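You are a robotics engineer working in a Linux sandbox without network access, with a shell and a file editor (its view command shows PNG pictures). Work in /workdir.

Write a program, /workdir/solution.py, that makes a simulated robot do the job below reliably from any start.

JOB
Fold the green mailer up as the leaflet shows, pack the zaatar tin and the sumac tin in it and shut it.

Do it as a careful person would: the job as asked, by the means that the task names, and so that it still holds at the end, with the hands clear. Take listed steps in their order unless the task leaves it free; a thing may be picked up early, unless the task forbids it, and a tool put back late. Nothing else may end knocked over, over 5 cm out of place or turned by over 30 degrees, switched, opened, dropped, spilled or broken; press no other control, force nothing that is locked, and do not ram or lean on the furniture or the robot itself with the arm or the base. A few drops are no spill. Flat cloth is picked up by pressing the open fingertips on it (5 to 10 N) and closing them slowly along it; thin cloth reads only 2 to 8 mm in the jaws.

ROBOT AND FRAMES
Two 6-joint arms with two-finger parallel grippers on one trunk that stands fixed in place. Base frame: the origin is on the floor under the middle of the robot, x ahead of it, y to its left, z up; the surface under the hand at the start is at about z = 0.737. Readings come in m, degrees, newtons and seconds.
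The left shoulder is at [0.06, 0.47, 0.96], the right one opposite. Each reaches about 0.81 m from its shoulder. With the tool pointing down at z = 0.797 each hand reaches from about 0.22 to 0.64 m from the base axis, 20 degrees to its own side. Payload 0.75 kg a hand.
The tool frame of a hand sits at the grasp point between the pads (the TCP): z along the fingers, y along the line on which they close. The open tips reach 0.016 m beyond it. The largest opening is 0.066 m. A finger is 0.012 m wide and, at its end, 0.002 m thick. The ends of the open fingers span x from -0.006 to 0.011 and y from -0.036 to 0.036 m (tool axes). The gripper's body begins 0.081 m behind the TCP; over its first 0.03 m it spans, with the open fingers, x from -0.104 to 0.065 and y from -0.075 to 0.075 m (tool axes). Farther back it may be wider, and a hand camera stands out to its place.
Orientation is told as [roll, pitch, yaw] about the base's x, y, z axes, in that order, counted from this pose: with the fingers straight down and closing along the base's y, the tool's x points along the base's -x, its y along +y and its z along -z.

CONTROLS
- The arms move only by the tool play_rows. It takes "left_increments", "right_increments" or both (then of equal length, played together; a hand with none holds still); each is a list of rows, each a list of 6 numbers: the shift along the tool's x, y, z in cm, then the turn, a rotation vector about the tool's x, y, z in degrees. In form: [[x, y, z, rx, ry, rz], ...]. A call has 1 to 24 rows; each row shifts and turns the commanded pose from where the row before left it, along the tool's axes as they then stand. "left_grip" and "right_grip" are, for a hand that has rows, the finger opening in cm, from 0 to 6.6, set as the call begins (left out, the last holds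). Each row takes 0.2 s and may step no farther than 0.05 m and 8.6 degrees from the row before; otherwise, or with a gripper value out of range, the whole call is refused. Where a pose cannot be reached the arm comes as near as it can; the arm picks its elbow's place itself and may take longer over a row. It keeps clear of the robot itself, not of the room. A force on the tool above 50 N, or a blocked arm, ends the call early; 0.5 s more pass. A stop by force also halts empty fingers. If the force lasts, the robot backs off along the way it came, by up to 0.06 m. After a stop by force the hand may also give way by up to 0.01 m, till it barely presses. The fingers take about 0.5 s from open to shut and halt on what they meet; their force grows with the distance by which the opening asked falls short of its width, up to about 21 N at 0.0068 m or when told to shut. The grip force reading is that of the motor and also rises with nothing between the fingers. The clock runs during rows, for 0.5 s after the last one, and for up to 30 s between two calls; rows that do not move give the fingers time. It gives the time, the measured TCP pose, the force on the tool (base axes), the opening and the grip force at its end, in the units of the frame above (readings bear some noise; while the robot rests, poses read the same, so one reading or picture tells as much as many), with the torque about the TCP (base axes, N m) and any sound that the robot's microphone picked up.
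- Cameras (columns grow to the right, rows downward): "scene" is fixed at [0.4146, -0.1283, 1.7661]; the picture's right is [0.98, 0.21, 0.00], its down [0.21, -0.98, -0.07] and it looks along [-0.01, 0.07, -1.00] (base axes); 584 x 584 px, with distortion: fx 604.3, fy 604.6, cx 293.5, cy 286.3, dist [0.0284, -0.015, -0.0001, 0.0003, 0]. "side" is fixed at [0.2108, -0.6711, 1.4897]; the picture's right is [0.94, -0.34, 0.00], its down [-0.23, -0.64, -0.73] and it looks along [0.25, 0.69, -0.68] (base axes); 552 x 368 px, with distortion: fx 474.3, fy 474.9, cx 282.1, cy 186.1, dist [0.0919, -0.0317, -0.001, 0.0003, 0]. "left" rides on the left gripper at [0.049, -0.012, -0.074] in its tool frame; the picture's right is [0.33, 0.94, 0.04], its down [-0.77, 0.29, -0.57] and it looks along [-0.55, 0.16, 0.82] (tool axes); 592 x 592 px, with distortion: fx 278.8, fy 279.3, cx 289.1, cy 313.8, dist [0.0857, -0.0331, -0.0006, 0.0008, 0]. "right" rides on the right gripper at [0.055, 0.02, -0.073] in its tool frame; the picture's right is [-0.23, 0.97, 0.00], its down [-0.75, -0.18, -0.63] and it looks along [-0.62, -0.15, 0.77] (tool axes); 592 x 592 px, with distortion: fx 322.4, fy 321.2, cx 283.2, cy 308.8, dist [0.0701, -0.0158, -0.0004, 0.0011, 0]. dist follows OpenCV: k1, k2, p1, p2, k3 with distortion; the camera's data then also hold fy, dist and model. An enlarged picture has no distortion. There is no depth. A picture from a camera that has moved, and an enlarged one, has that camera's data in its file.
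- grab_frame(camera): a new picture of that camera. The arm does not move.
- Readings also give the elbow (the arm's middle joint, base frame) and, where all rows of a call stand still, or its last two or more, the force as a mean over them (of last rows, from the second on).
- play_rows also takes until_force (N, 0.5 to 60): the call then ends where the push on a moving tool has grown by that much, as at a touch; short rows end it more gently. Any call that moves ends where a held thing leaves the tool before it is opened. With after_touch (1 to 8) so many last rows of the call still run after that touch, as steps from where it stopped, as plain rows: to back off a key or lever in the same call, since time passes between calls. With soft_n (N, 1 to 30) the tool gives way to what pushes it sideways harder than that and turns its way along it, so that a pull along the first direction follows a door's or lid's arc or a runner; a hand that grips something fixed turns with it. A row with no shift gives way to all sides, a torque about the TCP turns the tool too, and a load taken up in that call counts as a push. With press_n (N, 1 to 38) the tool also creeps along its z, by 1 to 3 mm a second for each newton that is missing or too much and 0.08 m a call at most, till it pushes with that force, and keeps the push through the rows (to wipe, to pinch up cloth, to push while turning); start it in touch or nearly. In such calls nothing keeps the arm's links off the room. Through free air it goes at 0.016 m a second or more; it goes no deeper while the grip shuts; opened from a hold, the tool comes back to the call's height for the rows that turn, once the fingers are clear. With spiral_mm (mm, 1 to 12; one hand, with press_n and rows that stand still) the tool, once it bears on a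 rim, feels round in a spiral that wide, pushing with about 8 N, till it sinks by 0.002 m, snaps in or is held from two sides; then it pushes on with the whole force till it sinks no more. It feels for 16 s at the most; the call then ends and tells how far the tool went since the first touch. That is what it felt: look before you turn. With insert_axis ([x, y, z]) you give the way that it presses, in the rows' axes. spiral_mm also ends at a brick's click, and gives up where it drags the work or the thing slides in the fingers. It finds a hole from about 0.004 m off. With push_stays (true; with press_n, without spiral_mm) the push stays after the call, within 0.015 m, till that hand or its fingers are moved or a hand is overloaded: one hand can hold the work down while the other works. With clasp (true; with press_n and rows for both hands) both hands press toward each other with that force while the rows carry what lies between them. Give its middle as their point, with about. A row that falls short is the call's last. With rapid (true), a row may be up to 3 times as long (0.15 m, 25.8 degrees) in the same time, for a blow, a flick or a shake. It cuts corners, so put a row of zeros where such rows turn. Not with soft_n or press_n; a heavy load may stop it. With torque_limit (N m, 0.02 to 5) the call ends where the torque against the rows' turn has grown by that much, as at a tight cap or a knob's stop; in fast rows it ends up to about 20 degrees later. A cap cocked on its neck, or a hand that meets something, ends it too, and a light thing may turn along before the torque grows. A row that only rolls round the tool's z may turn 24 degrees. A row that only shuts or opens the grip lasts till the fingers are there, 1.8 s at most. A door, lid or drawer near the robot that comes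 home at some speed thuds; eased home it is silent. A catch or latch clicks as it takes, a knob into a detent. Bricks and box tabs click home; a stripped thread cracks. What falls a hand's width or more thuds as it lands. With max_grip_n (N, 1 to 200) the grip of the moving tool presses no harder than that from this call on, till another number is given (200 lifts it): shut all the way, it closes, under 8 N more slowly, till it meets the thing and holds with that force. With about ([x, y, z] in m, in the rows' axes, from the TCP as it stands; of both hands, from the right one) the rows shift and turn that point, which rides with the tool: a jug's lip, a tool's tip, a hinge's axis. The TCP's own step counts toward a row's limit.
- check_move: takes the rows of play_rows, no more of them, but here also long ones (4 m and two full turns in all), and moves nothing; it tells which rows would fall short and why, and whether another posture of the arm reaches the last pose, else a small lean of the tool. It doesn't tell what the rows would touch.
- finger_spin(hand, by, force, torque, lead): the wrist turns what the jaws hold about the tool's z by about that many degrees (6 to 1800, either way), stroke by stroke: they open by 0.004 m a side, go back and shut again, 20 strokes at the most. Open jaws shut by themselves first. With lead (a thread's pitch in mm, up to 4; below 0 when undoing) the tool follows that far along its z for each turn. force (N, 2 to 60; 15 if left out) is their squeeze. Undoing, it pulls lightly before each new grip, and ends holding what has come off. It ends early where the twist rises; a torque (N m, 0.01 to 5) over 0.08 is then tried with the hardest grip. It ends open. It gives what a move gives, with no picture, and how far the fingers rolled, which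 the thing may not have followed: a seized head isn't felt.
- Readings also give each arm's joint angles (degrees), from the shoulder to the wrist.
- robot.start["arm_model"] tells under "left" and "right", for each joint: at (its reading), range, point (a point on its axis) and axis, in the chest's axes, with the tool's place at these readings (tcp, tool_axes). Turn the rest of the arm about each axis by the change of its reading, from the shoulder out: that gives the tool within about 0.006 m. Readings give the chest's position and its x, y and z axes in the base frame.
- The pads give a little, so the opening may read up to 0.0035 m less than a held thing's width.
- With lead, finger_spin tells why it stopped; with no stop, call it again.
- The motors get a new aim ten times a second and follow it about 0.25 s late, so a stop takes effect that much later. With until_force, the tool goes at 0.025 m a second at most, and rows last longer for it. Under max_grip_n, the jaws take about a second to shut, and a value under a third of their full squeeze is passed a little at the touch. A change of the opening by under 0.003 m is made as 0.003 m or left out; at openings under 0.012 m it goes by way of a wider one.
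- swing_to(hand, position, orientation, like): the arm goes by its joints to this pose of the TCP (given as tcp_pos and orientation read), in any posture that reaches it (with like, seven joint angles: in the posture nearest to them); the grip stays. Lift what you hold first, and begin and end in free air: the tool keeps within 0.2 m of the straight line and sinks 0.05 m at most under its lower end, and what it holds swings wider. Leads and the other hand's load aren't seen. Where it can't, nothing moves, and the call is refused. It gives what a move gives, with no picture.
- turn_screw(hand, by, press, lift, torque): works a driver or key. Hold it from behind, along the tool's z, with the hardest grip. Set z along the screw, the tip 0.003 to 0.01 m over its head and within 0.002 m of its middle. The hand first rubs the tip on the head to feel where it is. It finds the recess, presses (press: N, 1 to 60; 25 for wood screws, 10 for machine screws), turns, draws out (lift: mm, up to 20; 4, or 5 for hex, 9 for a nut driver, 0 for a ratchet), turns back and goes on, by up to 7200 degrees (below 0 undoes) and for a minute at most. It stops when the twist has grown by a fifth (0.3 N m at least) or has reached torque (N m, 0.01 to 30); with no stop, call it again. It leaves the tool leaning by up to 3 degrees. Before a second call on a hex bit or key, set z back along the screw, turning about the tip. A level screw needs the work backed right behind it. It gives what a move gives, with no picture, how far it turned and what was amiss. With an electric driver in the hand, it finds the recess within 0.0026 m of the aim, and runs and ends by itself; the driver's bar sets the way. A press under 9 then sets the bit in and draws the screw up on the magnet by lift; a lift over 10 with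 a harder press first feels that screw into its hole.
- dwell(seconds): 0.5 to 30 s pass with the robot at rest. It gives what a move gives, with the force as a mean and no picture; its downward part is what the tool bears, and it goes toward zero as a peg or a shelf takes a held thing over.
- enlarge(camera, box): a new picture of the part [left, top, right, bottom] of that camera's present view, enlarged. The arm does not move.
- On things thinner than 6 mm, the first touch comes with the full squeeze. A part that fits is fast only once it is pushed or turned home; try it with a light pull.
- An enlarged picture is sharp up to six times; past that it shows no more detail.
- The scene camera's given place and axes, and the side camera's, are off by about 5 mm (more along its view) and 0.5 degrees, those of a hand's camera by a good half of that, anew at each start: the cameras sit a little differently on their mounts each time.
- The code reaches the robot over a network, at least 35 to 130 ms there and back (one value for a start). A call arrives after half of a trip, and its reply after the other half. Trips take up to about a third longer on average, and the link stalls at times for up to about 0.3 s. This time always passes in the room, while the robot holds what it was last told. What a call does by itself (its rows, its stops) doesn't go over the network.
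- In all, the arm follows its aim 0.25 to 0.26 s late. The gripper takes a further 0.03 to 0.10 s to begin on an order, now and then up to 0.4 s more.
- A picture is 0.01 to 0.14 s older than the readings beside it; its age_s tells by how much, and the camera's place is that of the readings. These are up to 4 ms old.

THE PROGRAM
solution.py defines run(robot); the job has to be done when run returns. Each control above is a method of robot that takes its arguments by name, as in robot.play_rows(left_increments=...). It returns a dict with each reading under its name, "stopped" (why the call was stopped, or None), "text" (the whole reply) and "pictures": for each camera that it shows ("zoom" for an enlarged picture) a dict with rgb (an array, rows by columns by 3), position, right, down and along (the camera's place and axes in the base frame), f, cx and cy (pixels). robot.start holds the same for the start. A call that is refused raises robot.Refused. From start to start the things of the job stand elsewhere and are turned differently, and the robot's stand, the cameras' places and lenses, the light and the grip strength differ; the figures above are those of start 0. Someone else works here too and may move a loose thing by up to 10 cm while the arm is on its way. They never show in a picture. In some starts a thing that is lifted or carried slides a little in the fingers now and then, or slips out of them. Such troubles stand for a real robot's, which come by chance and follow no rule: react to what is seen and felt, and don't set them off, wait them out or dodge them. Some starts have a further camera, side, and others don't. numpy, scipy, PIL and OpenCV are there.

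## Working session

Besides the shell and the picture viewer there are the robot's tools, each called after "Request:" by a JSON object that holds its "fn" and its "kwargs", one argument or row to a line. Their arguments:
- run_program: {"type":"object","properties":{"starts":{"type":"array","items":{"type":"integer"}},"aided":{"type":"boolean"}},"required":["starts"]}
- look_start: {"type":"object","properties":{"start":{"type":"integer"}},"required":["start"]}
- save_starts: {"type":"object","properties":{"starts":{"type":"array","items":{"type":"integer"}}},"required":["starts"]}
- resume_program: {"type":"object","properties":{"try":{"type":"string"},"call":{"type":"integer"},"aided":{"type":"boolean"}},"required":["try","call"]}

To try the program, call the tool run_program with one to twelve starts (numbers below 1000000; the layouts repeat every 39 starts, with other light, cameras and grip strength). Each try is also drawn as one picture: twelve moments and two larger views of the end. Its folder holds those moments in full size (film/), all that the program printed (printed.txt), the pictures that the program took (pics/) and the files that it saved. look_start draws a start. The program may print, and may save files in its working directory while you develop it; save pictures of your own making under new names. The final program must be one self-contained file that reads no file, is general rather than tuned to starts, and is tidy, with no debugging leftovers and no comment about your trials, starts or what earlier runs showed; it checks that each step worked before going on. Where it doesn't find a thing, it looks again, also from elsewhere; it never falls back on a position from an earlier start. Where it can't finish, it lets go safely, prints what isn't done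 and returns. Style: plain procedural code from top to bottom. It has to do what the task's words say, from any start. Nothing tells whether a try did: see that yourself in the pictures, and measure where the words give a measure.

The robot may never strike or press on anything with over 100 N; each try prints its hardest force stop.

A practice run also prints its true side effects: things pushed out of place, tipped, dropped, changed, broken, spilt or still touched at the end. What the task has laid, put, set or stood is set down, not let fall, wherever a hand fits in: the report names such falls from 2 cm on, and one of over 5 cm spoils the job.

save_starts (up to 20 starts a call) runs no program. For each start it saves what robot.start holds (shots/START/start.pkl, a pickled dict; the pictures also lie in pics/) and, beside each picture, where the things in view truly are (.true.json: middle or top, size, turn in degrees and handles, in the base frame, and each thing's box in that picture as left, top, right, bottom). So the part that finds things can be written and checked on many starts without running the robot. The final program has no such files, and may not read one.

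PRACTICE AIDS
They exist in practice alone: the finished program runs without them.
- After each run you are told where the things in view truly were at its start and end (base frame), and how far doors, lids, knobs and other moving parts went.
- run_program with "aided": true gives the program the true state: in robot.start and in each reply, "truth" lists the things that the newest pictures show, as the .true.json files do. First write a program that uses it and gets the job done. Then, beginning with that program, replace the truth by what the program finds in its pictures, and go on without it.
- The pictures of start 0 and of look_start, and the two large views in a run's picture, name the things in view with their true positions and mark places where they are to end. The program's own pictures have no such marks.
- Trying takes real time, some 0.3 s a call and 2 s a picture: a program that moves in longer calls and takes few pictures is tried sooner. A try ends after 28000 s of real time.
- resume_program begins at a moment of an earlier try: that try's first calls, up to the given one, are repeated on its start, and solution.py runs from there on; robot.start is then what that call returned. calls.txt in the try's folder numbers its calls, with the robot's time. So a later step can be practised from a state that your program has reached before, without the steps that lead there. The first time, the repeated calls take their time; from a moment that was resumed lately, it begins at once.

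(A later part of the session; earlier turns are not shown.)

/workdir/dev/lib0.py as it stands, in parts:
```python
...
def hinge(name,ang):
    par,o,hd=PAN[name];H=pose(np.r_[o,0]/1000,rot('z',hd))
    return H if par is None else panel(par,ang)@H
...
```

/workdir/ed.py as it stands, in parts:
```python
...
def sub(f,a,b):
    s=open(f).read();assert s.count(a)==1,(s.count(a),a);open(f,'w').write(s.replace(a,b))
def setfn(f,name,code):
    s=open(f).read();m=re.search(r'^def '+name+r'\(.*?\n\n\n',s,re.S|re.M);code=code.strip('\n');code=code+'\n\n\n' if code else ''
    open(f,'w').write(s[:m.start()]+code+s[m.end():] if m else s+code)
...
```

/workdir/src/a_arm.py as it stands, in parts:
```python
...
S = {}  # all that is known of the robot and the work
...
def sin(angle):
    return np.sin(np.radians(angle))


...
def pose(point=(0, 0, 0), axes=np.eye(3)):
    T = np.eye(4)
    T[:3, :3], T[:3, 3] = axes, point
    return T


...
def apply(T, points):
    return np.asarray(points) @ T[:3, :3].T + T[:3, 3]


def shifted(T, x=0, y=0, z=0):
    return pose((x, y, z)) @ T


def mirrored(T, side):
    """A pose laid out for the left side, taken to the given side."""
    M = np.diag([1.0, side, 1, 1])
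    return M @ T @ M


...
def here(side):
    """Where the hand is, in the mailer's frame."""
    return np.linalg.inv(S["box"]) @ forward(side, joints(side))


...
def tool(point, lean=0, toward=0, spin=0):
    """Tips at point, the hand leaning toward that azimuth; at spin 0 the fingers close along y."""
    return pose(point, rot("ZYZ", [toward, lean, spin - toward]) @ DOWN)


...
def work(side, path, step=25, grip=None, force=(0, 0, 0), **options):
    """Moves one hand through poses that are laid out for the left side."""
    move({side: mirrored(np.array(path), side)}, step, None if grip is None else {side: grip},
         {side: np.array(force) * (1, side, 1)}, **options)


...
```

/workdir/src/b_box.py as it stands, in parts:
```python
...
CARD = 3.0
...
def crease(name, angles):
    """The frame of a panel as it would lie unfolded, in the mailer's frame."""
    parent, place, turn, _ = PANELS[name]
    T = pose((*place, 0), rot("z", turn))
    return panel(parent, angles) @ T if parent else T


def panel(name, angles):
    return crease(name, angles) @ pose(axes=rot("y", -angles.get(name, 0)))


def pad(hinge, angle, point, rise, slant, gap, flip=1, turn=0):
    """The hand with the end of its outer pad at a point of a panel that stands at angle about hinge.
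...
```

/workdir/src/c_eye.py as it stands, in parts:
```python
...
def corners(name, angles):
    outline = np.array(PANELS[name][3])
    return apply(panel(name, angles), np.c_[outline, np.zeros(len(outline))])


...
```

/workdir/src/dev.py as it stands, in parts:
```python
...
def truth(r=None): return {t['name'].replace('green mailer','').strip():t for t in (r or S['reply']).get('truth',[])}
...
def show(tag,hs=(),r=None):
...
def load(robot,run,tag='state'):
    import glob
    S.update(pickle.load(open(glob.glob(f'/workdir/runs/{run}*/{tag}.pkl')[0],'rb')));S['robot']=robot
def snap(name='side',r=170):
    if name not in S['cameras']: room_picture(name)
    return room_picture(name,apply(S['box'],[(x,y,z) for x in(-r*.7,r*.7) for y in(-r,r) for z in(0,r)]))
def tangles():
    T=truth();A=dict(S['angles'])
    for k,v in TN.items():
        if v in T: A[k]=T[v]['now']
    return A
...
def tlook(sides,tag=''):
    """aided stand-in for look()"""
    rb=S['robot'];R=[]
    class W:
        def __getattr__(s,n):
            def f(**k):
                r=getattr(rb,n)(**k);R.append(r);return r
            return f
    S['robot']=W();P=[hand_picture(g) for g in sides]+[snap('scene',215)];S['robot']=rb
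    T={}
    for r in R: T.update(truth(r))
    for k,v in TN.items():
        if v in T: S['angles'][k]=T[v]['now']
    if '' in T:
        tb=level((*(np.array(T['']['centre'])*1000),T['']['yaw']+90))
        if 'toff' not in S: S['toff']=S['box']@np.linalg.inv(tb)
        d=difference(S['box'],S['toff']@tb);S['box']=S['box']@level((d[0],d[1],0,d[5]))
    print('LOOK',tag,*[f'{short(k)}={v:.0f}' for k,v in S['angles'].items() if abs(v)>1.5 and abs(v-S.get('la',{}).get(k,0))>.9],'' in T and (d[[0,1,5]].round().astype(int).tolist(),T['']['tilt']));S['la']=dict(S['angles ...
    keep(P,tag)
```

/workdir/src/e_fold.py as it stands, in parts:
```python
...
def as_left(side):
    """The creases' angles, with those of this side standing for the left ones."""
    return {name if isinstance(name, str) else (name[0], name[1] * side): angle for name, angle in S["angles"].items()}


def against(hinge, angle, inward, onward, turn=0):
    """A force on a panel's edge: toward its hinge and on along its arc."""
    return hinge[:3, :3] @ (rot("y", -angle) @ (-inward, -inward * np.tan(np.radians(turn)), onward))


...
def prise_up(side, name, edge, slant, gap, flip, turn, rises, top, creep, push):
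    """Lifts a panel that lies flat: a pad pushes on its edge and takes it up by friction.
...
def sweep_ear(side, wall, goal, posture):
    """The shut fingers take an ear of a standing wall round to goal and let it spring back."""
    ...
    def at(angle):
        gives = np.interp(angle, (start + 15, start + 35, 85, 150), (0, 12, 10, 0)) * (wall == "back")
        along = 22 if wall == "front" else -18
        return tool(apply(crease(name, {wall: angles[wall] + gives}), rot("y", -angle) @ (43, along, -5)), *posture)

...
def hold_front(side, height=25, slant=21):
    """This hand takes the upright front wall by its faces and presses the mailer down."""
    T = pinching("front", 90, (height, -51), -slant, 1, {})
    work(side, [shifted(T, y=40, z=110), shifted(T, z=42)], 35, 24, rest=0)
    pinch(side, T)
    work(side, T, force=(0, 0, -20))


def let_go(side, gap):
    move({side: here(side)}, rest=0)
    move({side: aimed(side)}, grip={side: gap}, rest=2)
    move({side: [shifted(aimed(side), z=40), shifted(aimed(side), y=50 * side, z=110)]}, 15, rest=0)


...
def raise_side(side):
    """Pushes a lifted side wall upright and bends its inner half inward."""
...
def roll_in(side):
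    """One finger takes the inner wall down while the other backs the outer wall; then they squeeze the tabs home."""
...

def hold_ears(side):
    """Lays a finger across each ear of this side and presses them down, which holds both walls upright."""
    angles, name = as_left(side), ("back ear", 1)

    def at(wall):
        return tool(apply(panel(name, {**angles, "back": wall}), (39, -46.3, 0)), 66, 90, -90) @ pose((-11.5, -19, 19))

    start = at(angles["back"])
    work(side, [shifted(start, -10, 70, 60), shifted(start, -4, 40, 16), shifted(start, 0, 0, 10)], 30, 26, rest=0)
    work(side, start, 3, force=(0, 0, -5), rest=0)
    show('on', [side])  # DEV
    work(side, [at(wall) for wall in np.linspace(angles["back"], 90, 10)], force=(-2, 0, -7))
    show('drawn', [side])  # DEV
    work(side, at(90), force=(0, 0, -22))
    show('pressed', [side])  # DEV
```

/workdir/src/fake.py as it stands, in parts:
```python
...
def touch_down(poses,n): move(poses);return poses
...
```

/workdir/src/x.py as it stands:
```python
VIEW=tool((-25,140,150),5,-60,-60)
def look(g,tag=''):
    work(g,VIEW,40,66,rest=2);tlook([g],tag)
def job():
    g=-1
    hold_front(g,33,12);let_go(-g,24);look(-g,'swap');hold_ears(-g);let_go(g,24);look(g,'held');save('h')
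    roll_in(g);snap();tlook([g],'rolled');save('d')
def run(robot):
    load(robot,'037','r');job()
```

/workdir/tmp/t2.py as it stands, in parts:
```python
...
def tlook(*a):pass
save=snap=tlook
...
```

```bash
cd /workdir && cat src/c_eye.py src/dry.py src/fake.py tmp/t2.py ed.py at.sh b.sh
```

```text
# ---------------------------------------------------------------- seeing

def stated_pose(picture):
    U, _, V = np.linalg.svd(np.c_[picture["right"], picture["down"], picture["along"]])
    return pose(np.array(picture["position"]) * 1000, U @ V)


def project(picture, points, camera=None):
    """Pixels of points in the base frame."""
    camera = picture["pose"] if camera is None else camera
    seen = (np.asarray(points) - camera[:3, 3]) @ camera[:3, :3]
    x, y = (seen[..., i] / np.maximum(seen[..., 2], 1) for i in (0, 1))
    k1, k2, p1, p2 = picture.get("dist", np.zeros(5))[:4]
    r2 = np.minimum(x * x + y * y, 3)
    radial = 1 + k1 * r2 + k2 * r2 * r2 + 2 * np.clip(p1 * y + p2 * x, -0.01, 0.01)
    return np.stack([(x * radial + p2 * r2) * picture["f"] + picture["cx"],
                     (y * radial + p1 * r2) * picture.get("fy", picture["f"]) + picture["cy"]], -1)


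def prepared(picture, camera):
    return dict(picture, pose=camera, smooth=cv2.GaussianBlur(picture["rgb"].astype(np.float32), (0, 0), 0.8))


def hand_picture(side):
    picture = S["robot"].grab_frame(camera=HAND[side])["pictures"][HAND[side]]
    picture["bracket"] = np.linalg.inv(read_pose(side)) @ stated_pose(picture)
    return prepared(picture, forward(side, joints(side)) @ picture["bracket"] @ twist(S["mount"][side]))


def room_picture(name="scene", around=None):
    """A picture of a fixed camera, enlarged to the points around (base frame) if these are given."""
    if around is None:
        picture = S["cameras"][name] = S["robot"].grab_frame(camera=name)["pictures"][name]
    else:
        whole = S["cameras"][name]
        pixels = np.clip(project(whole, around, stated_pose(whole)), 0, whole["rgb"].shape[1::-1])
        box = [int(v) for v in (*pixels.min(0), *pixels.max(0))]
        picture = S["robot"].enlarge(camera=name, box=box)["pictures"]["zoom"]
    return prepared(picture, S["mount"].get(name, pose()) @ stated_pose(picture))


def colours(picture, pixels):
    """The colours at these pixels; NaN outside the picture."""
    where = [pixels[..., 1], pixels[..., 0]]
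    return np.stack([map_coordinates(picture["smooth"][..., i], where, order=1, cval=np.nan) for i in range(3)], -1)


def greenness(rgb):
    return (rgb[..., 1] - rgb[..., 0]) / (rgb[..., 1] + rgb[..., 0] + 20)


def top_view(picture, height, xs, ys):
    """The picture laid on a level plane: rows follow xs, columns ys (base frame)."""
    x, y = np.meshgrid(xs, ys, indexing="ij")
    return colours(picture, project(picture, np.stack([x, y, np.full(x.shape, height)], -1)))


def corners(name, angles):
    outline = np.array(PANELS[name][3])
    return apply(panel(name, angles), np.c_[outline, np.zeros(len(outline))])


def rim_points(name, spacing=4):
    """Points along a panel's edges and the edges' directions there, in the panel's frame."""
    outline = np.array([(x, y, 0) for x, y in PANELS[name][3]])
    points, directions = [], []
    for a, b in zip(outline, np.roll(outline, -1, 0)):
        count = int(np.linalg.norm(b - a) / spacing)
        points += [a + (b - a) * (i + 0.5) / count for i in range(count)]
        directions += [(b - a) / np.linalg.norm(b - a)] * count
    return np.array(points), np.array(directions)


def match_outline(picture, camera, box, angles, radius):
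    """Seeks the mailer's outline within radius pixels of where the model has it.

    Gives the model's points (mailer's frame), the pixels found for them and the outline's normals there.
    """
    mask = np.zeros(picture["rgb"].shape[:2], np.uint8)
    points, normals = [], []
    for name in PANELS:
        rim, directions = rim_points(name)
        T = panel(name, angles)
        faces = [apply(T, rim + (0, 0, z)) for z in (-CARD / 2, CARD / 2)]
        low, high = (project(picture, apply(box, face), camera) for face in faces)
        middle, ahead, inward = (project(picture, apply(box @ T, rim + d), camera)
                                 for d in (0, directions, np.cross((0, 0, 1), directions)))
        normal = (ahead - middle)[:, ::-1] * (1, -1)
        normal *= (np.sign(((middle - inward) * normal).sum(1)) / (np.linalg.norm(normal, axis=1) + 1e-9))[:, None]
        points.append(np.where(((high - low) * normal).sum(1)[:, None] > 0, faces[1], faces[0]))
        normals.append(normal)
        cv2.fillPoly(mask, [np.clip(middle, -3000, 3000).round().astype(np.int32)], 1)
    points, normals = np.vstack(points), np.vstack(normals)
    pixels = project(picture, apply(box, points), camera)
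    free = sum(map_coordinates(mask, (pixels + normals * d).T[::-1], order=0, cval=1) for d in (2, 5, 9)) == 0
    points, normals, pixels = points[free], normals[free], pixels[free]

    steps = np.arange(-radius - 5, radius + 5.1, 0.5)
    rgb = colours(picture, pixels[:, None] + normals[:, None] * steps[:, None])
    red, green = rgb[..., 0], greenness(rgb)
    plausible = (green[:, :-20] > 0.07) & (green[:, 16:-4] < green[:, :-20] - 0.06) & (green[:, 16:-4] < 0.06)
    rise = np.nan_to_num(np.where(plausible, red[:, 12:-8] - red[:, 8:-12], 0))
    near_peak = abs(np.arange(rise.shape[1]) - rise.argmax(1)[:, None]) <= 4
    weight = np.maximum(rise - 0.5 * rise.max(1)[:, None], 0) * near_peak
    found = pixels + normals * (weight @ steps[10:-10] / (weight.sum(1) + 1e-9))[:, None]
    good = rise.max(1) > 6
    return points[good], found[good], normals[good]


def fit_camera(picture, box, radii):
    """The camera's pose that fits the flat blank, the information matrix of that fit and its good points."""
    camera = picture["pose"]
    for radius in radii:
        points, found, normals = match_outline(picture, camera, box, {}, radius)
        points = apply(box, points)

        def misses(x):
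            return np.r_[((project(picture, points, camera @ twist(x)) - found) * normals).sum(1), x * radius / 100]

        fit = least_squares(misses, np.zeros(6), loss="cauchy", f_scale=max(0.5, radius / 5), max_nfev=15)
        camera = camera @ twist(fit.x)
    return camera, fit.jac.T @ fit.jac, (abs(fit.fun) < 1).sum()


def level(x):
    return pose(x[:3], rot("z", x[3]))


def fit_box(pictures, box, angles, radii=(16, 8, 4, 3)):
    """The mailer's place on the table that fits these pictures, and the number of good points."""
    for radius in radii:
        matches = [(picture, *match_outline(picture, picture["pose"], box, angles, radius)) for picture in pictures]

        def misses(x):
            T = box @ level((x[0], x[1], 0, x[2]))
            return np.concatenate([((project(picture, apply(T, points)) - found) * normals).sum(1)
                                   for picture, points, found, normals in matches] + [x / 5])

        fit = least_squares(misses, np.zeros(3), loss="cauchy", f_scale=max(0.7, radius / 5))
        box = box @ level((fit.x[0], fit.x[1], 0, fit.x[2]))
    return box, (abs(fit.fun) < 1.5).sum()


def seek_blank(picture, height):
    """The best match of the flat blank's shape among the green in a picture, and its score (1 is perfect)."""
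    cell, half = 5, 64
    xs, ys = np.arange(-200, 950, cell), np.arange(-900, 700, cell)
    green = np.nan_to_num(np.clip((greenness(top_view(picture, height, xs, ys)) - 0.08) / 0.05, -1, 1))
    best = (-1, None)
    for turn in range(-90, 91, 3):
        shape = np.zeros((2 * half + 1,) * 2, np.float32)
        for name in PANELS:
            outline = (corners(name, {}) @ rot("z", turn).T)[:, 1::-1] / cell + half
            cv2.fillPoly(shape, [outline.round().astype(np.int32)], 1)
        template = 2 * shape - cv2.dilate(shape, np.ones((11, 11)))
        _, score, _, (j, i) = cv2.minMaxLoc(cv2.matchTemplate(green.astype(np.float32), template, cv2.TM_CCORR))
        if score / abs(template).sum() > best[0]:
            best = (score / abs(template).sum(), level((xs[i + half], ys[j + half], height, turn)))
    return fit_box([picture], best[1], {}, (8, 4, 3))[0], best[0]


def solve_calibration(views):
    """Finds the joints' offsets, the hand cameras' seats and the blank's place from views of the blank."""
    box = S["box"]

    def camera(view, offsets, mount):
        return forward(view["side"], view["joints"] + offsets) @ view["bracket"] @ twist(mount)

    for view in views:
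        plain = camera(view, 0, np.zeros(6))
        slack = np.array([difference(plain, camera(view, d, np.zeros(6))) for d in np.eye(6) * 0.08])
        view["whiten"] = np.linalg.inv(np.linalg.cholesky(slack.T @ slack + 2 * np.linalg.inv(view["information"])))

    def misses(x):
        placed, own = box @ level(x[24:]), {1: x[:12], -1: x[12:24]}
        return np.concatenate([view["whiten"] @ difference(placed @ view["seen"], camera(view, *own[view["side"]].reshape(2, 6)))
                               for view in views] + [x / ([1, 1, 1, 2, 2, 3, 3, 3, 3, 0.4, 0.4, 0.4] * 2 + [30] * 4)])

    fit = least_squares(misses, np.zeros(28), loss="soft_l1", f_scale=2)
    for side, own in ((1, fit.x[:12]), (-1, fit.x[12:24])):
        S["offsets"][side], S["mount"][side] = own.reshape(2, 6)
        S["aim"][side] = forward(side, joints(side))
    S["box"] = box @ level(fit.x[24:])
    return np.median(abs(fit.fun))


# offline tools: exec(open('src/dry.py').read())
import sys,warnings;warnings.simplefilter('ignore');sys.path.insert(0,'tmp')
for f in 'a_arm b_box c_eye d_job dev'.split(): exec(open(f'src/{f}.py').read())
from scipy.spatial import cKDTree
from mont import mont
def hexa(lo,hi): return np.array([(x,y,z) for z,(x0,x1,y0,y1) in(lo,hi) for x,y in((x0,y0),(x1,y0),(x1,y1),(x0,y1))],float)
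def blk(x0,x1,y0,y1,z0,z1): return hexa((z0,(x0,x1,y0,y1)),(z1,(x0,x1,y0,y1)))
FACES=[(0,1,2,3),(4,5,6,7),(0,1,5,4),(1,2,6,5),(2,3,7,6),(3,0,4,7)]
def parts(gap):
    h=gap/2;P={}
    for n,s in(('f+',1),('f-',-1)):
        P['t'+n]=hexa((0,(-6,6,s*h,s*(h+2))),(-20,(-12,12,s*h,s*(h+8))))
        P[n]=hexa((-20,(-12,12,s*h,s*(h+8))),(-58,(-24,22,s*h,s*(h+19))));P['b'+n]=blk(-24,22,s*h,s*(h+19),-58,-86)
    P['rail']=blk(-35,30,-75,75,-86,-112);P['cam']=blk(36,66,-32,32,-76,-104);P['d405']=blk(-107,-62,-25,25,-100,-150);P['wrist']=blk(-32,28,-30,30,-112,-230)
    return P
_c={}
def cloud(gap):
    gap=round(gap)
    if gap not in _c:
        pts=[];lab=[]
        for n,v in parts(gap).items():
            for f in FACES:
                a,b,c,d=v[list(f)];sp=4 if 'f' in n else 9;k=[int(np.linalg.norm(e)/sp)+2 for e in(c-d,d-a)]
                q=[(a*(1-s)+b*s)*(1-t)+(d*(1-s)+c*s)*t for s in np.linspace(0,1,k[0]) for t in np.linspace(0,1,k[1])];pts+=q;lab+=[n]*len(q)
        _c[gap]=np.array(pts),np.array(lab)
    return _c[gap]
def pdist(name,ang,P):
    Q=apply(np.linalg.inv(panel(name,ang)),P);o=cv2.convexHull(np.array(PANELS[name][3],'f'))[:,0].astype(float);e=np.roll(o,-1,0)-o
    d=Q[:,None,:2]-o;t=np.clip((d*e).sum(2)/(e*e).sum(1),0,1);dd=np.linalg.norm(d-t[...,None]*e,axis=2).min(1)
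    cr=e[:,0]*d[...,1]-e[:,1]*d[...,0];ins=(cr>=0).all(1)|(cr<=0).all(1)
    return np.hypot(np.where(ins,0,dd),Q[:,2])-1.5
def clear(H,gaps,ang,lim=12,skip=()):
    """H {side:pose in box frame} -> {(side,part,thing):dist}"""
    R={};PP={}
    for g,T in H.items():
        c,lab=cloud(gaps[g]);P=PP[g]=apply(T,c);Bp=apply(S['box'],P)
        D={n:pdist(n,ang,P) for n in PANELS if n not in skip and corners(n,ang)[:,2].max()>4}
        D['table']=np.where(np.char.startswith(lab,'t'),99,P[:,2]-1.5)
        D['plat']=np.hypot(np.maximum(Bp[:,0]-185,0),np.maximum(Bp[:,2]-835,0))
        if len(PP)==2: D['hand']=cKDTree(PP[-g]).query(P)[0]-10
        for n,d in D.items():
            i=d.argmin()
            if d[i]<lim: R['.LR'[g]+':'+short(n)]=(round(d[i]),str(lab[i]))
    return R
def draw(H,gaps,ang,az=-150,el=25,size=400,k=.9):
    V=rot('ZY',[az,-el]);im=np.full((size,size,3),235,'u1');zb=np.full((size,size),-1e9);Q=[]
    for n in PANELS: Q.append((corners(n,ang),(90,170,70)))
    for g,T in H.items():
        for v in parts(gaps[g]).values(): Q+=[(apply(T,v)[list(f)],(200,110,90) if g>0 else (90,100,210)) for f in FACES]
    Y,X=np.mgrid[:size,:size]
    for P,c in Q:
        p=(P-(0,0,70))@V;xy=np.c_[p[:,1]*k+size/2,size/2-p[:,2]*k];m=np.zeros((size,size),'u1');q=[xy.round().astype('i')];cv2.fillPoly(m,q,1);cv2.polylines(m,q,1,2)
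        a=np.linalg.lstsq(np.c_[xy,np.ones(len(p))],p[:,0],rcond=None)[0];z=np.clip(a[0]*X+a[1]*Y+a[2],p[:,0].min(),p[:,0].max());s=(m>0)&(z>zb)
        zb[s]=z[s];im[s]=np.array(c)*(.6+.4/np.sqrt(1+(a[0]**2+a[1]**2)*k*k));im[s&(m==2)]=20
    return im
def qs(g,T): return inverse(g,S['box']@T).round().astype(int).tolist(),in_reach(g,S['box']@T)
S['box']=level((380,0,742,0))
exec(open('src/dry.py').read())
for f in ('e_fold',): exec(open(f'src/{f}.py').read())
import inspect
S.update(aim={},gaps={1:66,-1:66},angles={},skip=(),log=[],lim=8)
for g in HAND: S['aim'][g]=S['box']@parked(g)
here=aimed
def show(*a,**k): pass
def opening(g): return max(S['gaps'][g],3)
def move(paths,step=25,grip=None,force=None,rest=1,**o):
    paths={g:S['box']@np.reshape(p,(-1,4,4)) for g,p in paths.items()};S['gaps'].update(grip or {});W={}
    for i in range(max(map(len,paths.values()))):
        ways={g:difference(S['aim'][g],paths[g][i]) for g in paths};A=dict(S['aim'])
        n=1+int(max(max(np.linalg.norm(w[:3])/15,np.linalg.norm(w[3:])/10) for w in ways.values()))
        for k in range(1,n+1):
            for g in paths:
                S['aim'][g]=A[g]@twist(ways[g]*k/n);q=inverse(g,S['aim'][g])
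                if not in_reach(g,S['aim'][g]) or q[1]>66 or q[4]<14: W['.LR'[g]+('near' if in_reach(g,S['aim'][g]) else 'REACH')]=(0,q.round().astype(int).tolist(),i)
            for key,v in clear({g:aimed(g) for g in HAND},S['gaps'],S['angles'],30,S['skip']).items():
                if v[0]<(30 if key[2:] in('hand','plat') else S['lim']) and v[0]<W.get(key,(99,))[0]: W[key]=v+(i,)
    S['log'].append(({g:aimed(g) for g in HAND},dict(S['gaps']),dict(S['angles'])))
    fr=[f for f in inspect.stack()[1:] if f.function not in('work','<module>')]
    if W and str(W)!=S.get('lw'): print(len(S['log'])-1,fr[0].function if fr else '',*[f'{k}={v}'.replace(' ','').replace("'",'') for k,v in W.items()])
    S['lw']=str(W)
def touch_down(poses,n): move(poses);return poses
def pics(idx,az=-150,el=25,out='tmp/m.png'):
    ims=[draw(*S['log'][i],az,el,320,.75) for i in idx];ims+=[ims[0]*0]*(-len(ims)%4 if len(ims)>4 else 0)
    cv2.imwrite(out,np.vstack([np.hstack(ims[i:i+4]) for i in range(0,len(ims),4)]))
exec(open('src/fake.py').read());exec(open('src/x.py').read())
def tlook(*a):pass
save=snap=tlook
load(None,*sys.argv[1:3]);S['skip']=['front']+[(n,g) for n,_ in SIDE_WALL for g in HAND]*(len(sys.argv)>3)
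S['gaps']={g:S['reply'][HAND[g]+'_grip_width']*1000 for g in HAND}
job()
import re
def sub(f,a,b):
    s=open(f).read();assert s.count(a)==1,(s.count(a),a);open(f,'w').write(s.replace(a,b))
def setfn(f,name,code):
    s=open(f).read();m=re.search(r'^def '+name+r'\(.*?\n\n\n',s,re.S|re.M);code=code.strip('\n');code=code+'\n\n\n' if code else ''
    open(f,'w').write(s[:m.start()]+code+s[m.end():] if m else s+code)
A,B,C,D='src/a_arm.py','src/b_box.py','src/c_eye.py','src/d_job.py'
E='src/e_fold.py'
# call numbers of the saved states of a run
d=$(ls -d runs/$1*); grep saved $d/printed.txt | while read a tag t v; do echo $d $tag $(grep -F "$v" $d/calls.txt | tail -1 | cut -c1-40); done
cat src/a_arm.py src/b_box.py src/c_eye.py src/d_job.py src/e_fold.py src/dev.py ${1:-src/x.py} > solution.py
```

```bash
cd /workdir && ls runs/038_start27 runs/038_start27/pics runs/038_start27/film && sh at.sh 038
```

```text
runs/038_start27:
calls.txt
d.pkl
film
film.png
h.pkl
look19.pkl
look20.pkl
look21.pkl
pics
printed.txt
solution.py

runs/038_start27/film:
00_279s.png
01_294s.png
02_312s.png
03_330s.png
04_348s.png
05_367s.png
06_411s.png
07_435s.png
08_459s.png
09_484s.png
10_511s.png
11_522s.png

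runs/038_start27/pics:
442_left.json
442_left.png
443_zoom.json
443_zoom.png
463_right.json
463_right.png
464_zoom.json
464_zoom.png
486_side.json
486_side.png
487_zoom.json
487_zoom.png
488_right.json
488_right.png
489_zoom.json
489_zoom.png
runs/038_start27 h 413 500.0 s play_rows
runs/038_start27 d 435 521.2 s play_rows
```

View /workdir/runs/038_start27/film.png

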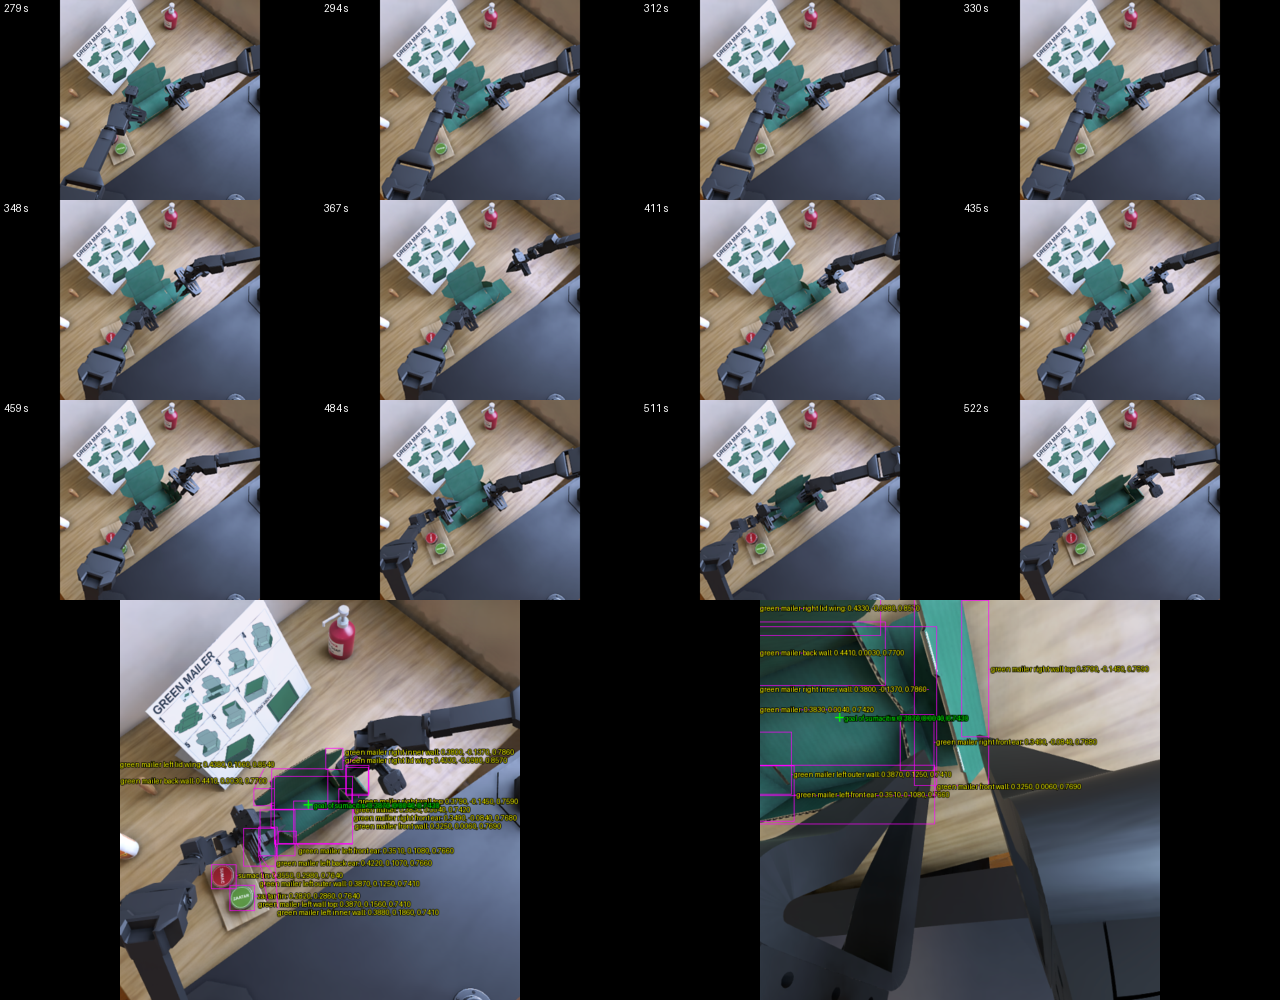

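```bash
cd /workdir && python - <<'E'
from ed import *
sub(E,'''gives = np.interp(angle, (start + 15, start + 35, 85, 150), (0, 12, 10, 0)) * (wall == "back")''','''gives = np.interp(angle, (start + 15, start + 35, 85, 150), (0, 12, 10, 0)) * (angles[wall] < 80)''')
setfn(E,'hold_ears','''
def hold_ears(side):
    """Lays a finger across each ear of this side and presses them down, which holds both walls upright."""
    angles, name = as_left(side), ("back ear", 1)

    def at(wall, ear):
        return tool(apply(panel(name, {"back": wall, name: ear}), (39, -46.3, 0)), 66, 90, -90) @ pose((-11.5, -19, 19))

    now, upright = (angles["back"], angles[name]), (90, 100)
    start = at(*now)
    work(side, [shifted(start, -10, 70, 60), shifted(start, -4, 40, 16), shifted(start, 0, 0, 10)], 30, 26, rest=0)
    work(side, start, 3, force=(0, 0, -5), rest=0)
    show('on', [side])  # DEV
    work(side, [at(*both) for both in np.linspace(now, upright, 10)], force=(-2, -2, -10))
    show('drawn', [side])  # DEV
    work(side, at(*upright), force=(0, -5, -22))
    show('pressed', [side])  # DEV
''')
sub('src/dev.py',"    T={}\n    for r in R","    T=truth()\n    for r in R")
open('src/x.py','w').write('''VIEW=tool((-25,140,150),5,-60,-60)
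def look(g,tag='',fake={}):
    work(g,VIEW,40,66,rest=2);tlook([g],tag)
    if 'log' in S: S['angles'].update({(k if k in('front','back','lid','tuck') else (k,g)):v for k,v in fake.items()})
def ears(g):
    sweep_ear(g,'back',75,(46,108,-85));look(g,'b1',{'back ear':35})
    sweep_ear(g,'back',155,(26,150,-152));look(g,'b2',{'back ear':78})
    sweep_ear(g,'front',155,(15,90,-160));look(g,'f',{'front ear':82})
def job():
    g=-1
    look(-g,'w');ears(-g);hold_ears(-g);let_go(g,24);look(g,'held',{'back':90});save('h')
    ears(g);save('e')
    prise_up(g,('outer',1),(115.1,8),0,40,-1,0,(82,108),36,4,5);look(g,'prised',{'top':14});save('p')
    raise_side(g);look(g,'raised',{'outer':45,'top':22,'inner':40});save('r')
    roll_in(g);snap();tlook([g],'rolled');save('d')
def run(robot):
    load(robot,'035','w');job()
''')
E
python tmp/t2.py 035 w 1; sh at.sh 035
```

```text
1 sweep_ear L:bearL=(3,tf-,1)
2 sweep_ear L:bearL=(-1,tf-,0)
3 sweep_ear L:bearL=(7,tf+,7)
6 sweep_ear L:bearL=(-1,f+,1) R:hand=(9,cam,16)
7 sweep_ear R:hand=(9,cam,0) L:bearL=(0,tf+,8)
10 sweep_ear L:fearL=(-1,tf+,2) R:hand=(2,cam,16)
11 sweep_ear R:hand=(2,cam,0)
14 hold_ears L:bearL=(-1,f+,0)
15 hold_ears L:bearL=(-1,f+,0) L:fearL=(-1,f-,9)
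16 hold_ears L:fearL=(-1,f-,0) L:bearL=(-1,f+,0)
21 sweep_ear L:fearL=(-1,f-,0) L:bearL=(0,f+,0) L:wingL=(2,rail,0)
22 sweep_ear L:fearL=(-1,f-,0) L:bearL=(0,f+,0) L:wingL=(2,rail,0) R:bearR=(-1,f+,2) R:wingR=(4,d405,0)
23 sweep_ear L:fearL=(-1,f-,0) L:bearL=(0,f+,0) L:wingL=(2,rail,0) R:bearR=(7,tf-,7)
24 look L:fearL=(-1,f-,0) L:bearL=(0,f+,0) L:wingL=(2,rail,0)
26 sweep_ear L:fearL=(-1,f-,0) L:bearL=(0,f+,0) L:wingL=(2,rail,0) R:wingR=(-1,rail,0) R:bearR=(-1,f-,1) R:lid=(-1,cam,14)
27 sweep_ear L:fearL=(-1,f-,0) L:bearL=(0,f+,0) L:wingL=(2,rail,0) R:lid=(-1,rail,0) R:wingR=(-1,cam,0) R:bearR=(-1,tf-,8)
28 look L:fearL=(-1,f-,0) L:bearL=(0,f+,0) L:wingL=(2,rail,0)
30 sweep_ear L:fearL=(-1,f-,0) L:bearL=(0,f+,0) L:wingL=(2,rail,0) R:fearR=(-1,tf-,3) R:wingR=(-1,cam,8) R:lid=(4,cam,12)
31 sweep_ear L:fearL=(-1,f-,0) L:bearL=(0,f+,0) L:wingL=(2,rail,0) R:lid=(4,cam,2) R:wingR=(-1,cam,3) R:fearR=(-1,f+,7)
32 look L:fearL=(-1,f-,0) L:bearL=(0,f+,0) L:wingL=(2,rail,0)
37 prise_up L:fearL=(-1,f-,0) L:bearL=(0,f+,0) L:wingL=(2,rail,0) R:wingR=(1,cam,3)
38 prise_up L:fearL=(-1,f-,0) L:bearL=(0,f+,0) L:wingL=(2,rail,0) R:wingR=(0,cam,1)
39 prise_up L:fearL=(-1,f-,0) L:bearL=(0,f+,0) L:wingL=(2,rail,0) R:wingR=(0,cam,0)
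40 prise_up L:fearL=(-1,f-,0) L:bearL=(0,f+,0) L:wingL=(2,rail,0)
44 raise_side L:fearL=(-1,f-,0) L:bearL=(0,f+,0) L:wingL=(2,rail,0) R:tuck=(2,cam,10) R:lid=(4,cam,15) R:wingR=(4,cam,15)
45 raise_side L:fearL=(-1,f-,0) L:bearL=(0,f+,0) L:wingL=(2,rail,0) R:lid=(4,cam,1) R:tuck=(3,cam,3) R:wingR=(4,cam,2)
46 look L:fearL=(-1,f-,0) L:bearL=(0,f+,0) L:wingL=(2,rail,0)
48 roll_in L:fearL=(-1,f-,0) L:bearL=(0,f+,0) L:wingL=(2,rail,0) R:wingR=(4,cam,5) R:lid=(4,cam,5) R:tuck=(5,cam,6)
49 roll_in L:fearL=(-1,f-,0) L:bearL=(0,f+,0) L:wingL=(2,rail,0) R:lid=(6,cam,0) R:fearR=(-1,tf+,1) R:wingR=(5,cam,0) R:bearR=(4,tf+,1)
50 roll_in L:fearL=(-1,f-,0) L:bearL=(0,f+,0) L:wingL=(2,rail,0) R:fearR=(-1,tf+,0) R:bearR=(3,tf+,0) R:wingR=(7,cam,0)
51 roll_in L:fearL=(-1,f-,0) L:bearL=(0,f+,0) L:wingL=(2,rail,0) R:fearR=(-1,tf+,0) R:bearR=(3,f+,0) R:wingR=(7,cam,0)
52 roll_in L:fearL=(-1,f-,0) L:bearL=(0,f+,0) L:wingL=(2,rail,0) R:fearR=(-1,f+,0) R:bearR=(3,f+,0) R:wingR=(7,cam,0)
53 roll_in L:fearL=(-1,f-,0) L:bearL=(0,f+,0) L:wingL=(2,rail,0) R:fearR=(-1,tf+,0) R:bearR=(3,f+,0) R:wingR=(7,cam,0)
55 let_go L:fearL=(-1,f-,0) L:bearL=(0,f+,0) L:wingL=(2,rail,0) R:fearR=(3,tf+,0) R:bearR=(2,f+,0) R:wingR=(7,cam,0)
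56 let_go L:fearL=(-1,f-,0) L:bearL=(0,f+,0) L:wingL=(2,rail,0) R:lid=(4,cam,1) R:fearR=(3,tf+,0) R:bearR=(4,tf+,0) R:wingR=(4,cam,0) R:tuck=(5,cam,1)
runs/035_start27 h 185 205.1 s play_rows
runs/035_start27 p 209 225.7 s play_rows
runs/035_start27 l 235 253.1 s play_rows
runs/035_start27 w 257 280.0 s play_rows
```

```bash
cd /workdir && python - <<'E'
from ed import *
sub('src/x.py','''    look(-g,'w');ears(-g);hold_ears(-g);let_go(g,24);look(g,'held',{'back':90});save('h')
    ears(g);save('e')
''','''    hold_front(g,33,12);let_go(-g,24);look(-g,'w');hold_ears(-g);let_go(g,24);look(g,'held',{'back':90});save('h')
''')
sub('src/x.py',"'035','w'","'037','e'")
E
sh b.sh
```

```text
(no output)
```

Request:
{"fn": "resume_program", "kwargs": {
  "try": "037_start27",
  "call": 337,
  "aided": true
}}

```text
start 27: the program ran to its end; ended at 521 s after 96 calls; force stops 0; side effects: parcel right front ear is still touched; parcel left front ear is still touched; parcel left back ear is still touched; picture: runs/039_start27/film.png
truly, at the start (base frame, m): green mailer middle [0.327, -0.068, 0.741], turned -85.0 degrees; zaatar tin middle [0.282, 0.284, 0.764], turned -113.0 degrees; green mailer inside top [0.331, -0.067, 0.742], turned -85.0 degrees; sumac tin middle [0.355, 0.295, 0.764], turned 153.0 degrees; green mailer front wall middle [0.241, -0.075, 0.741], turned to 0.0 degrees (shut 90.0, open 0.0); narrow beech board middle [0.328, 0.286, 0.744], turned 80.0 degrees; green mailer left outer wall middle [0.317, 0.053, 0.741], turned to -0.0 degrees (shut 90.0, open 0.0); green mailer left front ear middle [0.233, 0.041, 0.741], turned to -0.0 degrees (shut 90.0, open 0.0); green mailer back wall middle [0.414, -0.061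, 0.741], turned to -0.0 degrees (shut 90.0, open 0.0); green mailer left wall top middle [0.315, 0.084, 0.741], turned to 0.0 degrees (shut 90.0, open 0.0); green mailer right front ear middle [0.252, -0.19, 0.741], turned to -0.0 degrees (shut 90.0, open 0.0); green mailer right outer wall middle [0.337, -0.188, 0.741], turned to -0.0 degrees (shut 90.0, open 0.0); green mailer left back ear middle [0.403, 0.055, 0.741], turned to 0.0 degrees (shut 90.0, open 0.0); green mailer left inner wall middle [0.312, 0.114, 0.741], turned to 0.0 degrees (shut 90.0, open 0.0); green mailer right wall top middle [0.34, -0.219, 0.741], turned to 0.0 degrees (shut 90.0, open 0.0); green mailer right back ear middle [0.422, -0.176, 0.741], turned to 0.0 degrees (shut 90.0, open 0.0)
truly, at the end (base frame, m): green mailer middle [0.382, 0.004, 0.741], turned -91.0 degrees; zaatar tin middle [0.282, 0.285, 0.764], turned -112.0 degrees; green mailer inside top [0.386, 0.004, 0.742], turned -91.0 degrees; sumac tin middle [0.355, 0.297, 0.764], turned 154.0 degrees; green mailer right front ear middle [0.348, -0.087, 0.766], turned to 84.8 degrees (shut 90.0, open 0.0); green mailer left back ear middle [0.417, 0.09, 0.767], turned to 98.4 degrees (shut 90.0, open 0.0); green mailer left front ear middle [0.352, 0.095, 0.766], turned to 88.8 degrees (shut 90.0, open 0.0); green mailer right back ear middle [0.414, -0.093, 0.767], turned to 74.0 degrees (shut 90.0, open 0.0); green mailer left outer wall middle [0.385, 0.125, 0.741], turned to 0.2 degrees (shut 90.0, open 0.0); green mailer right outer wall middle [0.38, -0.117, 0.741], turned to 0.0 degrees (shut 90.0, open 0.0); green mailer left lid wing middle [0.439, 0.105, 0.855], turned to 0.0 degrees (shut 90.0, open 0.0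); green mailer front wall middle [0.324, 0.005, 0.768], turned to 92.3 degrees (shut 90.0, open 0.0); green mailer right lid wing middle [0.434, -0.099, 0.855], turned to 1.4 degrees (shut 90.0, open 0.0); green mailer left wall top middle [0.385, 0.156, 0.741], turned to -0.2 degrees (shut 90.0, open 0.0); green mailer right wall top middle [0.379, -0.148, 0.741], turned to -0.2 degrees (shut 90.0, open 0.0); green mailer back wall middle [0.441, 0.003, 0.768], turned to 90.7 degrees (shut 90.0, open 0.0)
truly, parts that move: green mailer front wall turns from 90 (shut) to 0 (open) degrees: 0 at the start, 0 to 92.3 on the way, 92.3 at the end; green mailer left outer wall turns from 90 (shut) to 0 (open) degrees: -0 at the start, -0 to 0.2 on the way, 0.2 at the end; green mailer left front ear turns from 90 (shut) to 0 (open) degrees: -0 at the start, -0 to 154.6 on the way, 88.8 at the end; green mailer back wall turns from 90 (shut) to 0 (open) degrees: -0 at the start, -0 to 90.7 on the way, 90.7 at the end; green mailer left wall top turns from 90 (shut) to 0 (open) degrees: 0 at the start, -0.2 to 0 on the way, -0.2 at the end; green mailer right front ear turns from 90 (shut) to 0 (open) degrees: -0 at the start, -0 to 158.2 on the way, 84.8 at the end; green mailer right outer wall turns from 90 (shut) to 0 (open) degrees: -0 at the start, -0 to 0.9 on the way, 0 at the end; green mailer left back ear turns from 90 (shut) to 0 (open) degrees: 0 at the start, -1.1 to 149.1 on the way, 98.4 at the end
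('pinch', 2.0) Re[-2,1,-2]F[1,4,-1] box[-2,4,1,1,0] front=89 fearR=82
LOOK w front=89 ([-1, 0, 0], 0)
on Le[-2,0,-2]F[-6,3,11] box[-1,4,1,1,0] back=56 bearL=79
drawn Le[-3,2,-1]F[4,1,16]  back=89 fearL=89 bearL=97
pressed Le[-3,2,-2]F[3,1,25]  back=90
LOOK held fearL=89 bearL=97 back=91 ([0, 0, 0], 0)
saved h t 452.5
('in', 8, -2, -1)  front=90
36 Re[-9,12,-2]F[-5,-7,2] 
LOOK prised ([0, 0, 0], 0)
saved p t 479.6
bent Re[-2,-1,-4]F[1,2,3] box[-2,4,1,1,0] bearL=98
LOOK raised ([-1, 0, 0], 0)
saved r t 505.1
level Re[-4,0,-4]F[-5,-7,1] box[-1,4,1,1,0]
down Re[2,4,15]F[-7,-8,28]  front=92 fearR=85
LOOK rolled fearR=85 front=92 ([0, 0, 0], 0)
saved d t 520.5
```

```bash
cd /workdir && sh at.sh 039 && cp src/x.py tmp/x39.py && cat > src/x.py <<'E'
def trial(side,name,edge,slant,gap,flip,turn,rise,ramp,push,top=9,td=4,tag=''):
    hinge, (reach, along) = crease(name, as_left(side)), edge
    def at(angle, out):
        return pad(hinge, angle, (reach + out, along, height), rise+.5*angle, slant, gap, flip, turn)
    def err():
        d=(mirrored(here(side), side) - at(0, 0))[:3, 3] @ hinge[:3, :3];return d
    height = 6 * abs(sin(slant)) - CARD / 2
    work(side, [shifted(at(0, 9), z=25), shifted(at(0, 9), z=9)], 35, gap)
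    height += np.clip(touch_down({side: mirrored(at(0, 9), side)}, td)[side][2, 3] - at(0, 9)[2, 3], -3, 3)
    o=[f'h{height:.1f} x{err()[0]:.0f}']
    for inward, down in ramp:
        work(side, at(0, 0), 3, force=against(hinge, 0, inward, -down, turn))
        e=err();o.append(f'{e[0]:.0f}/{e[2]:.1f}')
        if e[0] < 3.5: break
    reach += np.clip(e[0], -3, 3)
    rising=np.arange(1.5, top + 1, 1.5)
    work(side, [at(a, 0) for a in rising], 10, force=[against(hinge, a, push, 1.5, turn) for a in rising], rest=0)
    A=tangles();z=corners(('inner',side),A)[:,2].max();e=err()
    print(tag,rise,push,*o,f'-> z{z:.0f} of {e[2]:.0f}, x{e[0]:.0f}')
    work(side, [at(a, 0) for a in rising[::-1]], 8, force=against(hinge, 0, 2, 0, turn), rest=0) if z>8 else 0
    work(side, [at(4, 12), shifted(at(4, 12), z=15)], 15, rest=0)
R={'a':((5,2),(6,1),(7,0),(8,-1)),'b':((5,2),(7,2),(9,2),(11,2),(13,2)),'c':((5,.5),(7,.5),(9,.5),(11,.5)),'d':((3,0),(3,-1),(3,-2),(3,-3),(4,-4))}
def run(robot):
    load(robot,'039','h');g=-1
    work(g,tool((0,215,90),8,90,0),35,40)
    for rise in (86,80,70):
        for k in 'abcd':
            trial(g,('outer',1),(115.1,8),0,40,-1,0,rise,R[k],6,tag=k)
E
sh b.sh
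```

```text
runs/039_start27 h 377 452.5 s play_rows
runs/039_start27 p 405 479.6 s play_rows
runs/039_start27 r 419 505.1 s play_rows
runs/039_start27 d 429 520.5 s play_rows
```

Request:
{"fn": "resume_program", "kwargs": {
  "try": "039_start27",
  "call": 377,
  "aided": true
}}

```text
start 27: the program crashed; ended at 456 s after 2 calls; force stops 0; side effects: parcel left front ear is still touched; parcel left back ear is still touched; picture: runs/040_start27/film.png
truly, at the start (base frame, m): green mailer middle [0.327, -0.068, 0.741], turned -85.0 degrees; zaatar tin middle [0.282, 0.284, 0.764], turned -113.0 degrees; green mailer inside top [0.331, -0.067, 0.742], turned -85.0 degrees; sumac tin middle [0.355, 0.295, 0.764], turned 153.0 degrees; green mailer front wall middle [0.241, -0.075, 0.741], turned to 0.0 degrees (shut 90.0, open 0.0); narrow beech board middle [0.328, 0.286, 0.744], turned 80.0 degrees; green mailer left outer wall middle [0.317, 0.053, 0.741], turned to -0.0 degrees (shut 90.0, open 0.0); green mailer left front ear middle [0.233, 0.041, 0.741], turned to -0.0 degrees (shut 90.0, open 0.0); green mailer back wall middle [0.414, -0.061, 0.741], turned to -0.0 degrees (shut 90.0, open 0.0); green mailer left wall top middle [0.315, 0.084, 0.741], turned to 0.0 degrees (shut 90.0, open 0.0); green mailer right front ear middle [0.252, -0.19, 0.741], turned to -0.0 degrees (shut 90.0, open 0.0); green mailer right outer wall middle [0.337, -0.188, 0.741], turned to -0.0 degrees (shut 90.0, open 0.0); green mailer left back ear middle [0.403, 0.055, 0.741], turned to 0.0 degrees (shut 90.0, open 0.0); green mailer left inner wall middle [0.312, 0.114, 0.741], turned to 0.0 degrees (shut 90.0, open 0.0); green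 mailer right wall top middle [0.34, -0.219, 0.741], turned to 0.0 degrees (shut 90.0, open 0.0); green mailer right back ear middle [0.422, -0.176, 0.741], turned to 0.0 degrees (shut 90.0, open 0.0)
truly, at the end (base frame, m): green mailer middle [0.383, 0.004, 0.741], turned -91.0 degrees; zaatar tin middle [0.282, 0.285, 0.764], turned -112.0 degrees; green mailer inside top [0.387, 0.004, 0.742], turned -91.0 degrees; sumac tin middle [0.355, 0.297, 0.764], turned 154.0 degrees; green mailer left back ear middle [0.418, 0.09, 0.767], turned to 97.2 degrees (shut 90.0, open 0.0); green mailer left front ear middle [0.352, 0.095, 0.767], turned to 88.8 degrees (shut 90.0, open 0.0); green mailer left outer wall middle [0.386, 0.125, 0.741], turned to 0.2 degrees (shut 90.0, open 0.0); green mailer left lid wing middle [0.44, 0.105, 0.855], turned to 0.0 degrees (shut 90.0, open 0.0); green mailer left wall top middle [0.386, 0.156, 0.741], turned to -0.2 degrees (shut 90.0, open 0.0); green mailer back wall middle [0.442, 0.002, 0.768], turned to 90.6 degrees (shut 90.0, open 0.0); green mailer front wall middle [0.324, 0.005, 0.768], turned to 89.6 degrees (shut 90.0, open 0.0); green mailer lid middle [0.438, 0.002, 0.853], turned to 3.0 degrees (shut 90.0, open 0.0); green mailer right inner wall middle [0.379, -0.178, 0.741], turned to 0.1 degrees (shut 90.0, open 0.0); green mailer left inner wall middle [0.387, 0.186, 0.741], turned to 0.1 degrees (shut 90.0, open 0.0); green mailer right wall top middle [0.379, -0.148, 0.741], turned to -0.1 degrees (shut 90.0, open 0.0); green mailer right lid wing middle [0.435, -0.1, 0.855], turned to 1.4 degrees (shut 90.0, open 0.0)
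truly, parts that move: green mailer front wall turns from 90 (shut) to 0 (open) degrees: 0 at the start, 0 to 89.6 on the way, 89.6 at the end; green mailer left outer wall turns from 90 (shut) to 0 (open) degrees: -0 at the start, -0 to 0.2 on the way, 0.2 at the end; green mailer left front ear turns from 90 (shut) to 0 (open) degrees: -0 at the start, -0 to 89.2 on the way, 88.8 at the end; green mailer back wall turns from 90 (shut) to 0 (open) degrees: -0 at the start, -0 to 90.6 on the way, 90.6 at the end; green mailer left wall top turns from 90 (shut) to 0 (open) degrees: 0 at the start, -0.2 to 0 on the way, -0.2 at the end; green mailer right front ear turns from 90 (shut) to 0 (open) degrees: -0 at the start, -0 to 82.1 on the way, 82.1 at the end; green mailer right outer wall turns from 90 (shut) to 0 (open) degrees: -0 at the start, -0 to 0.1 on the way, 0.1 at the end; green mailer left back ear turns from 90 (shut) to 0 (open) degrees: 0 at the start, 0 to 97.3 on the way, 97.2 at the end
Traceback (most recent call last):
  File "solution.py", line 848, in run
    trial(g,('outer',1),(115.1,8),0,40,-1,0,rise,R[k],6,tag=k)
    ~~~~~^^^^^^^^^^^^^^^^^^^^^^^^^^^^^^^^^^^^^^^^^^^^^^^^^^^^^
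  File "solution.py", line 828, in trial
    work(side, [shifted(at(0, 9), z=25), shifted(at(0, 9), z=9)], 35, gap)
    ~~~~^^^^^^^^^^^^^^^^^^^^^^^^^^^^^^^^^^^^^^^^^^^^^^^^^^^^^^^^^^^^^^^^^^
  File "solution.py", line 263, in work
    move({side: mirrored(np.array(path), side)}, step, None if grip is None else {side: grip},
    ~~~~^^^^^^^^^^^^^^^^^^^^^^^^^^^^^^^^^^^^^^^^^^^^^^^^^^^^^^^^^^^^^^^^^^^^^^^^^^^^^^^^^^^^^^
  File "solution.py", line 206, in move
    raise Failed(f"the {HAND[side]} arm does not reach")
<run_path>.Failed: the right arm does not reach
```

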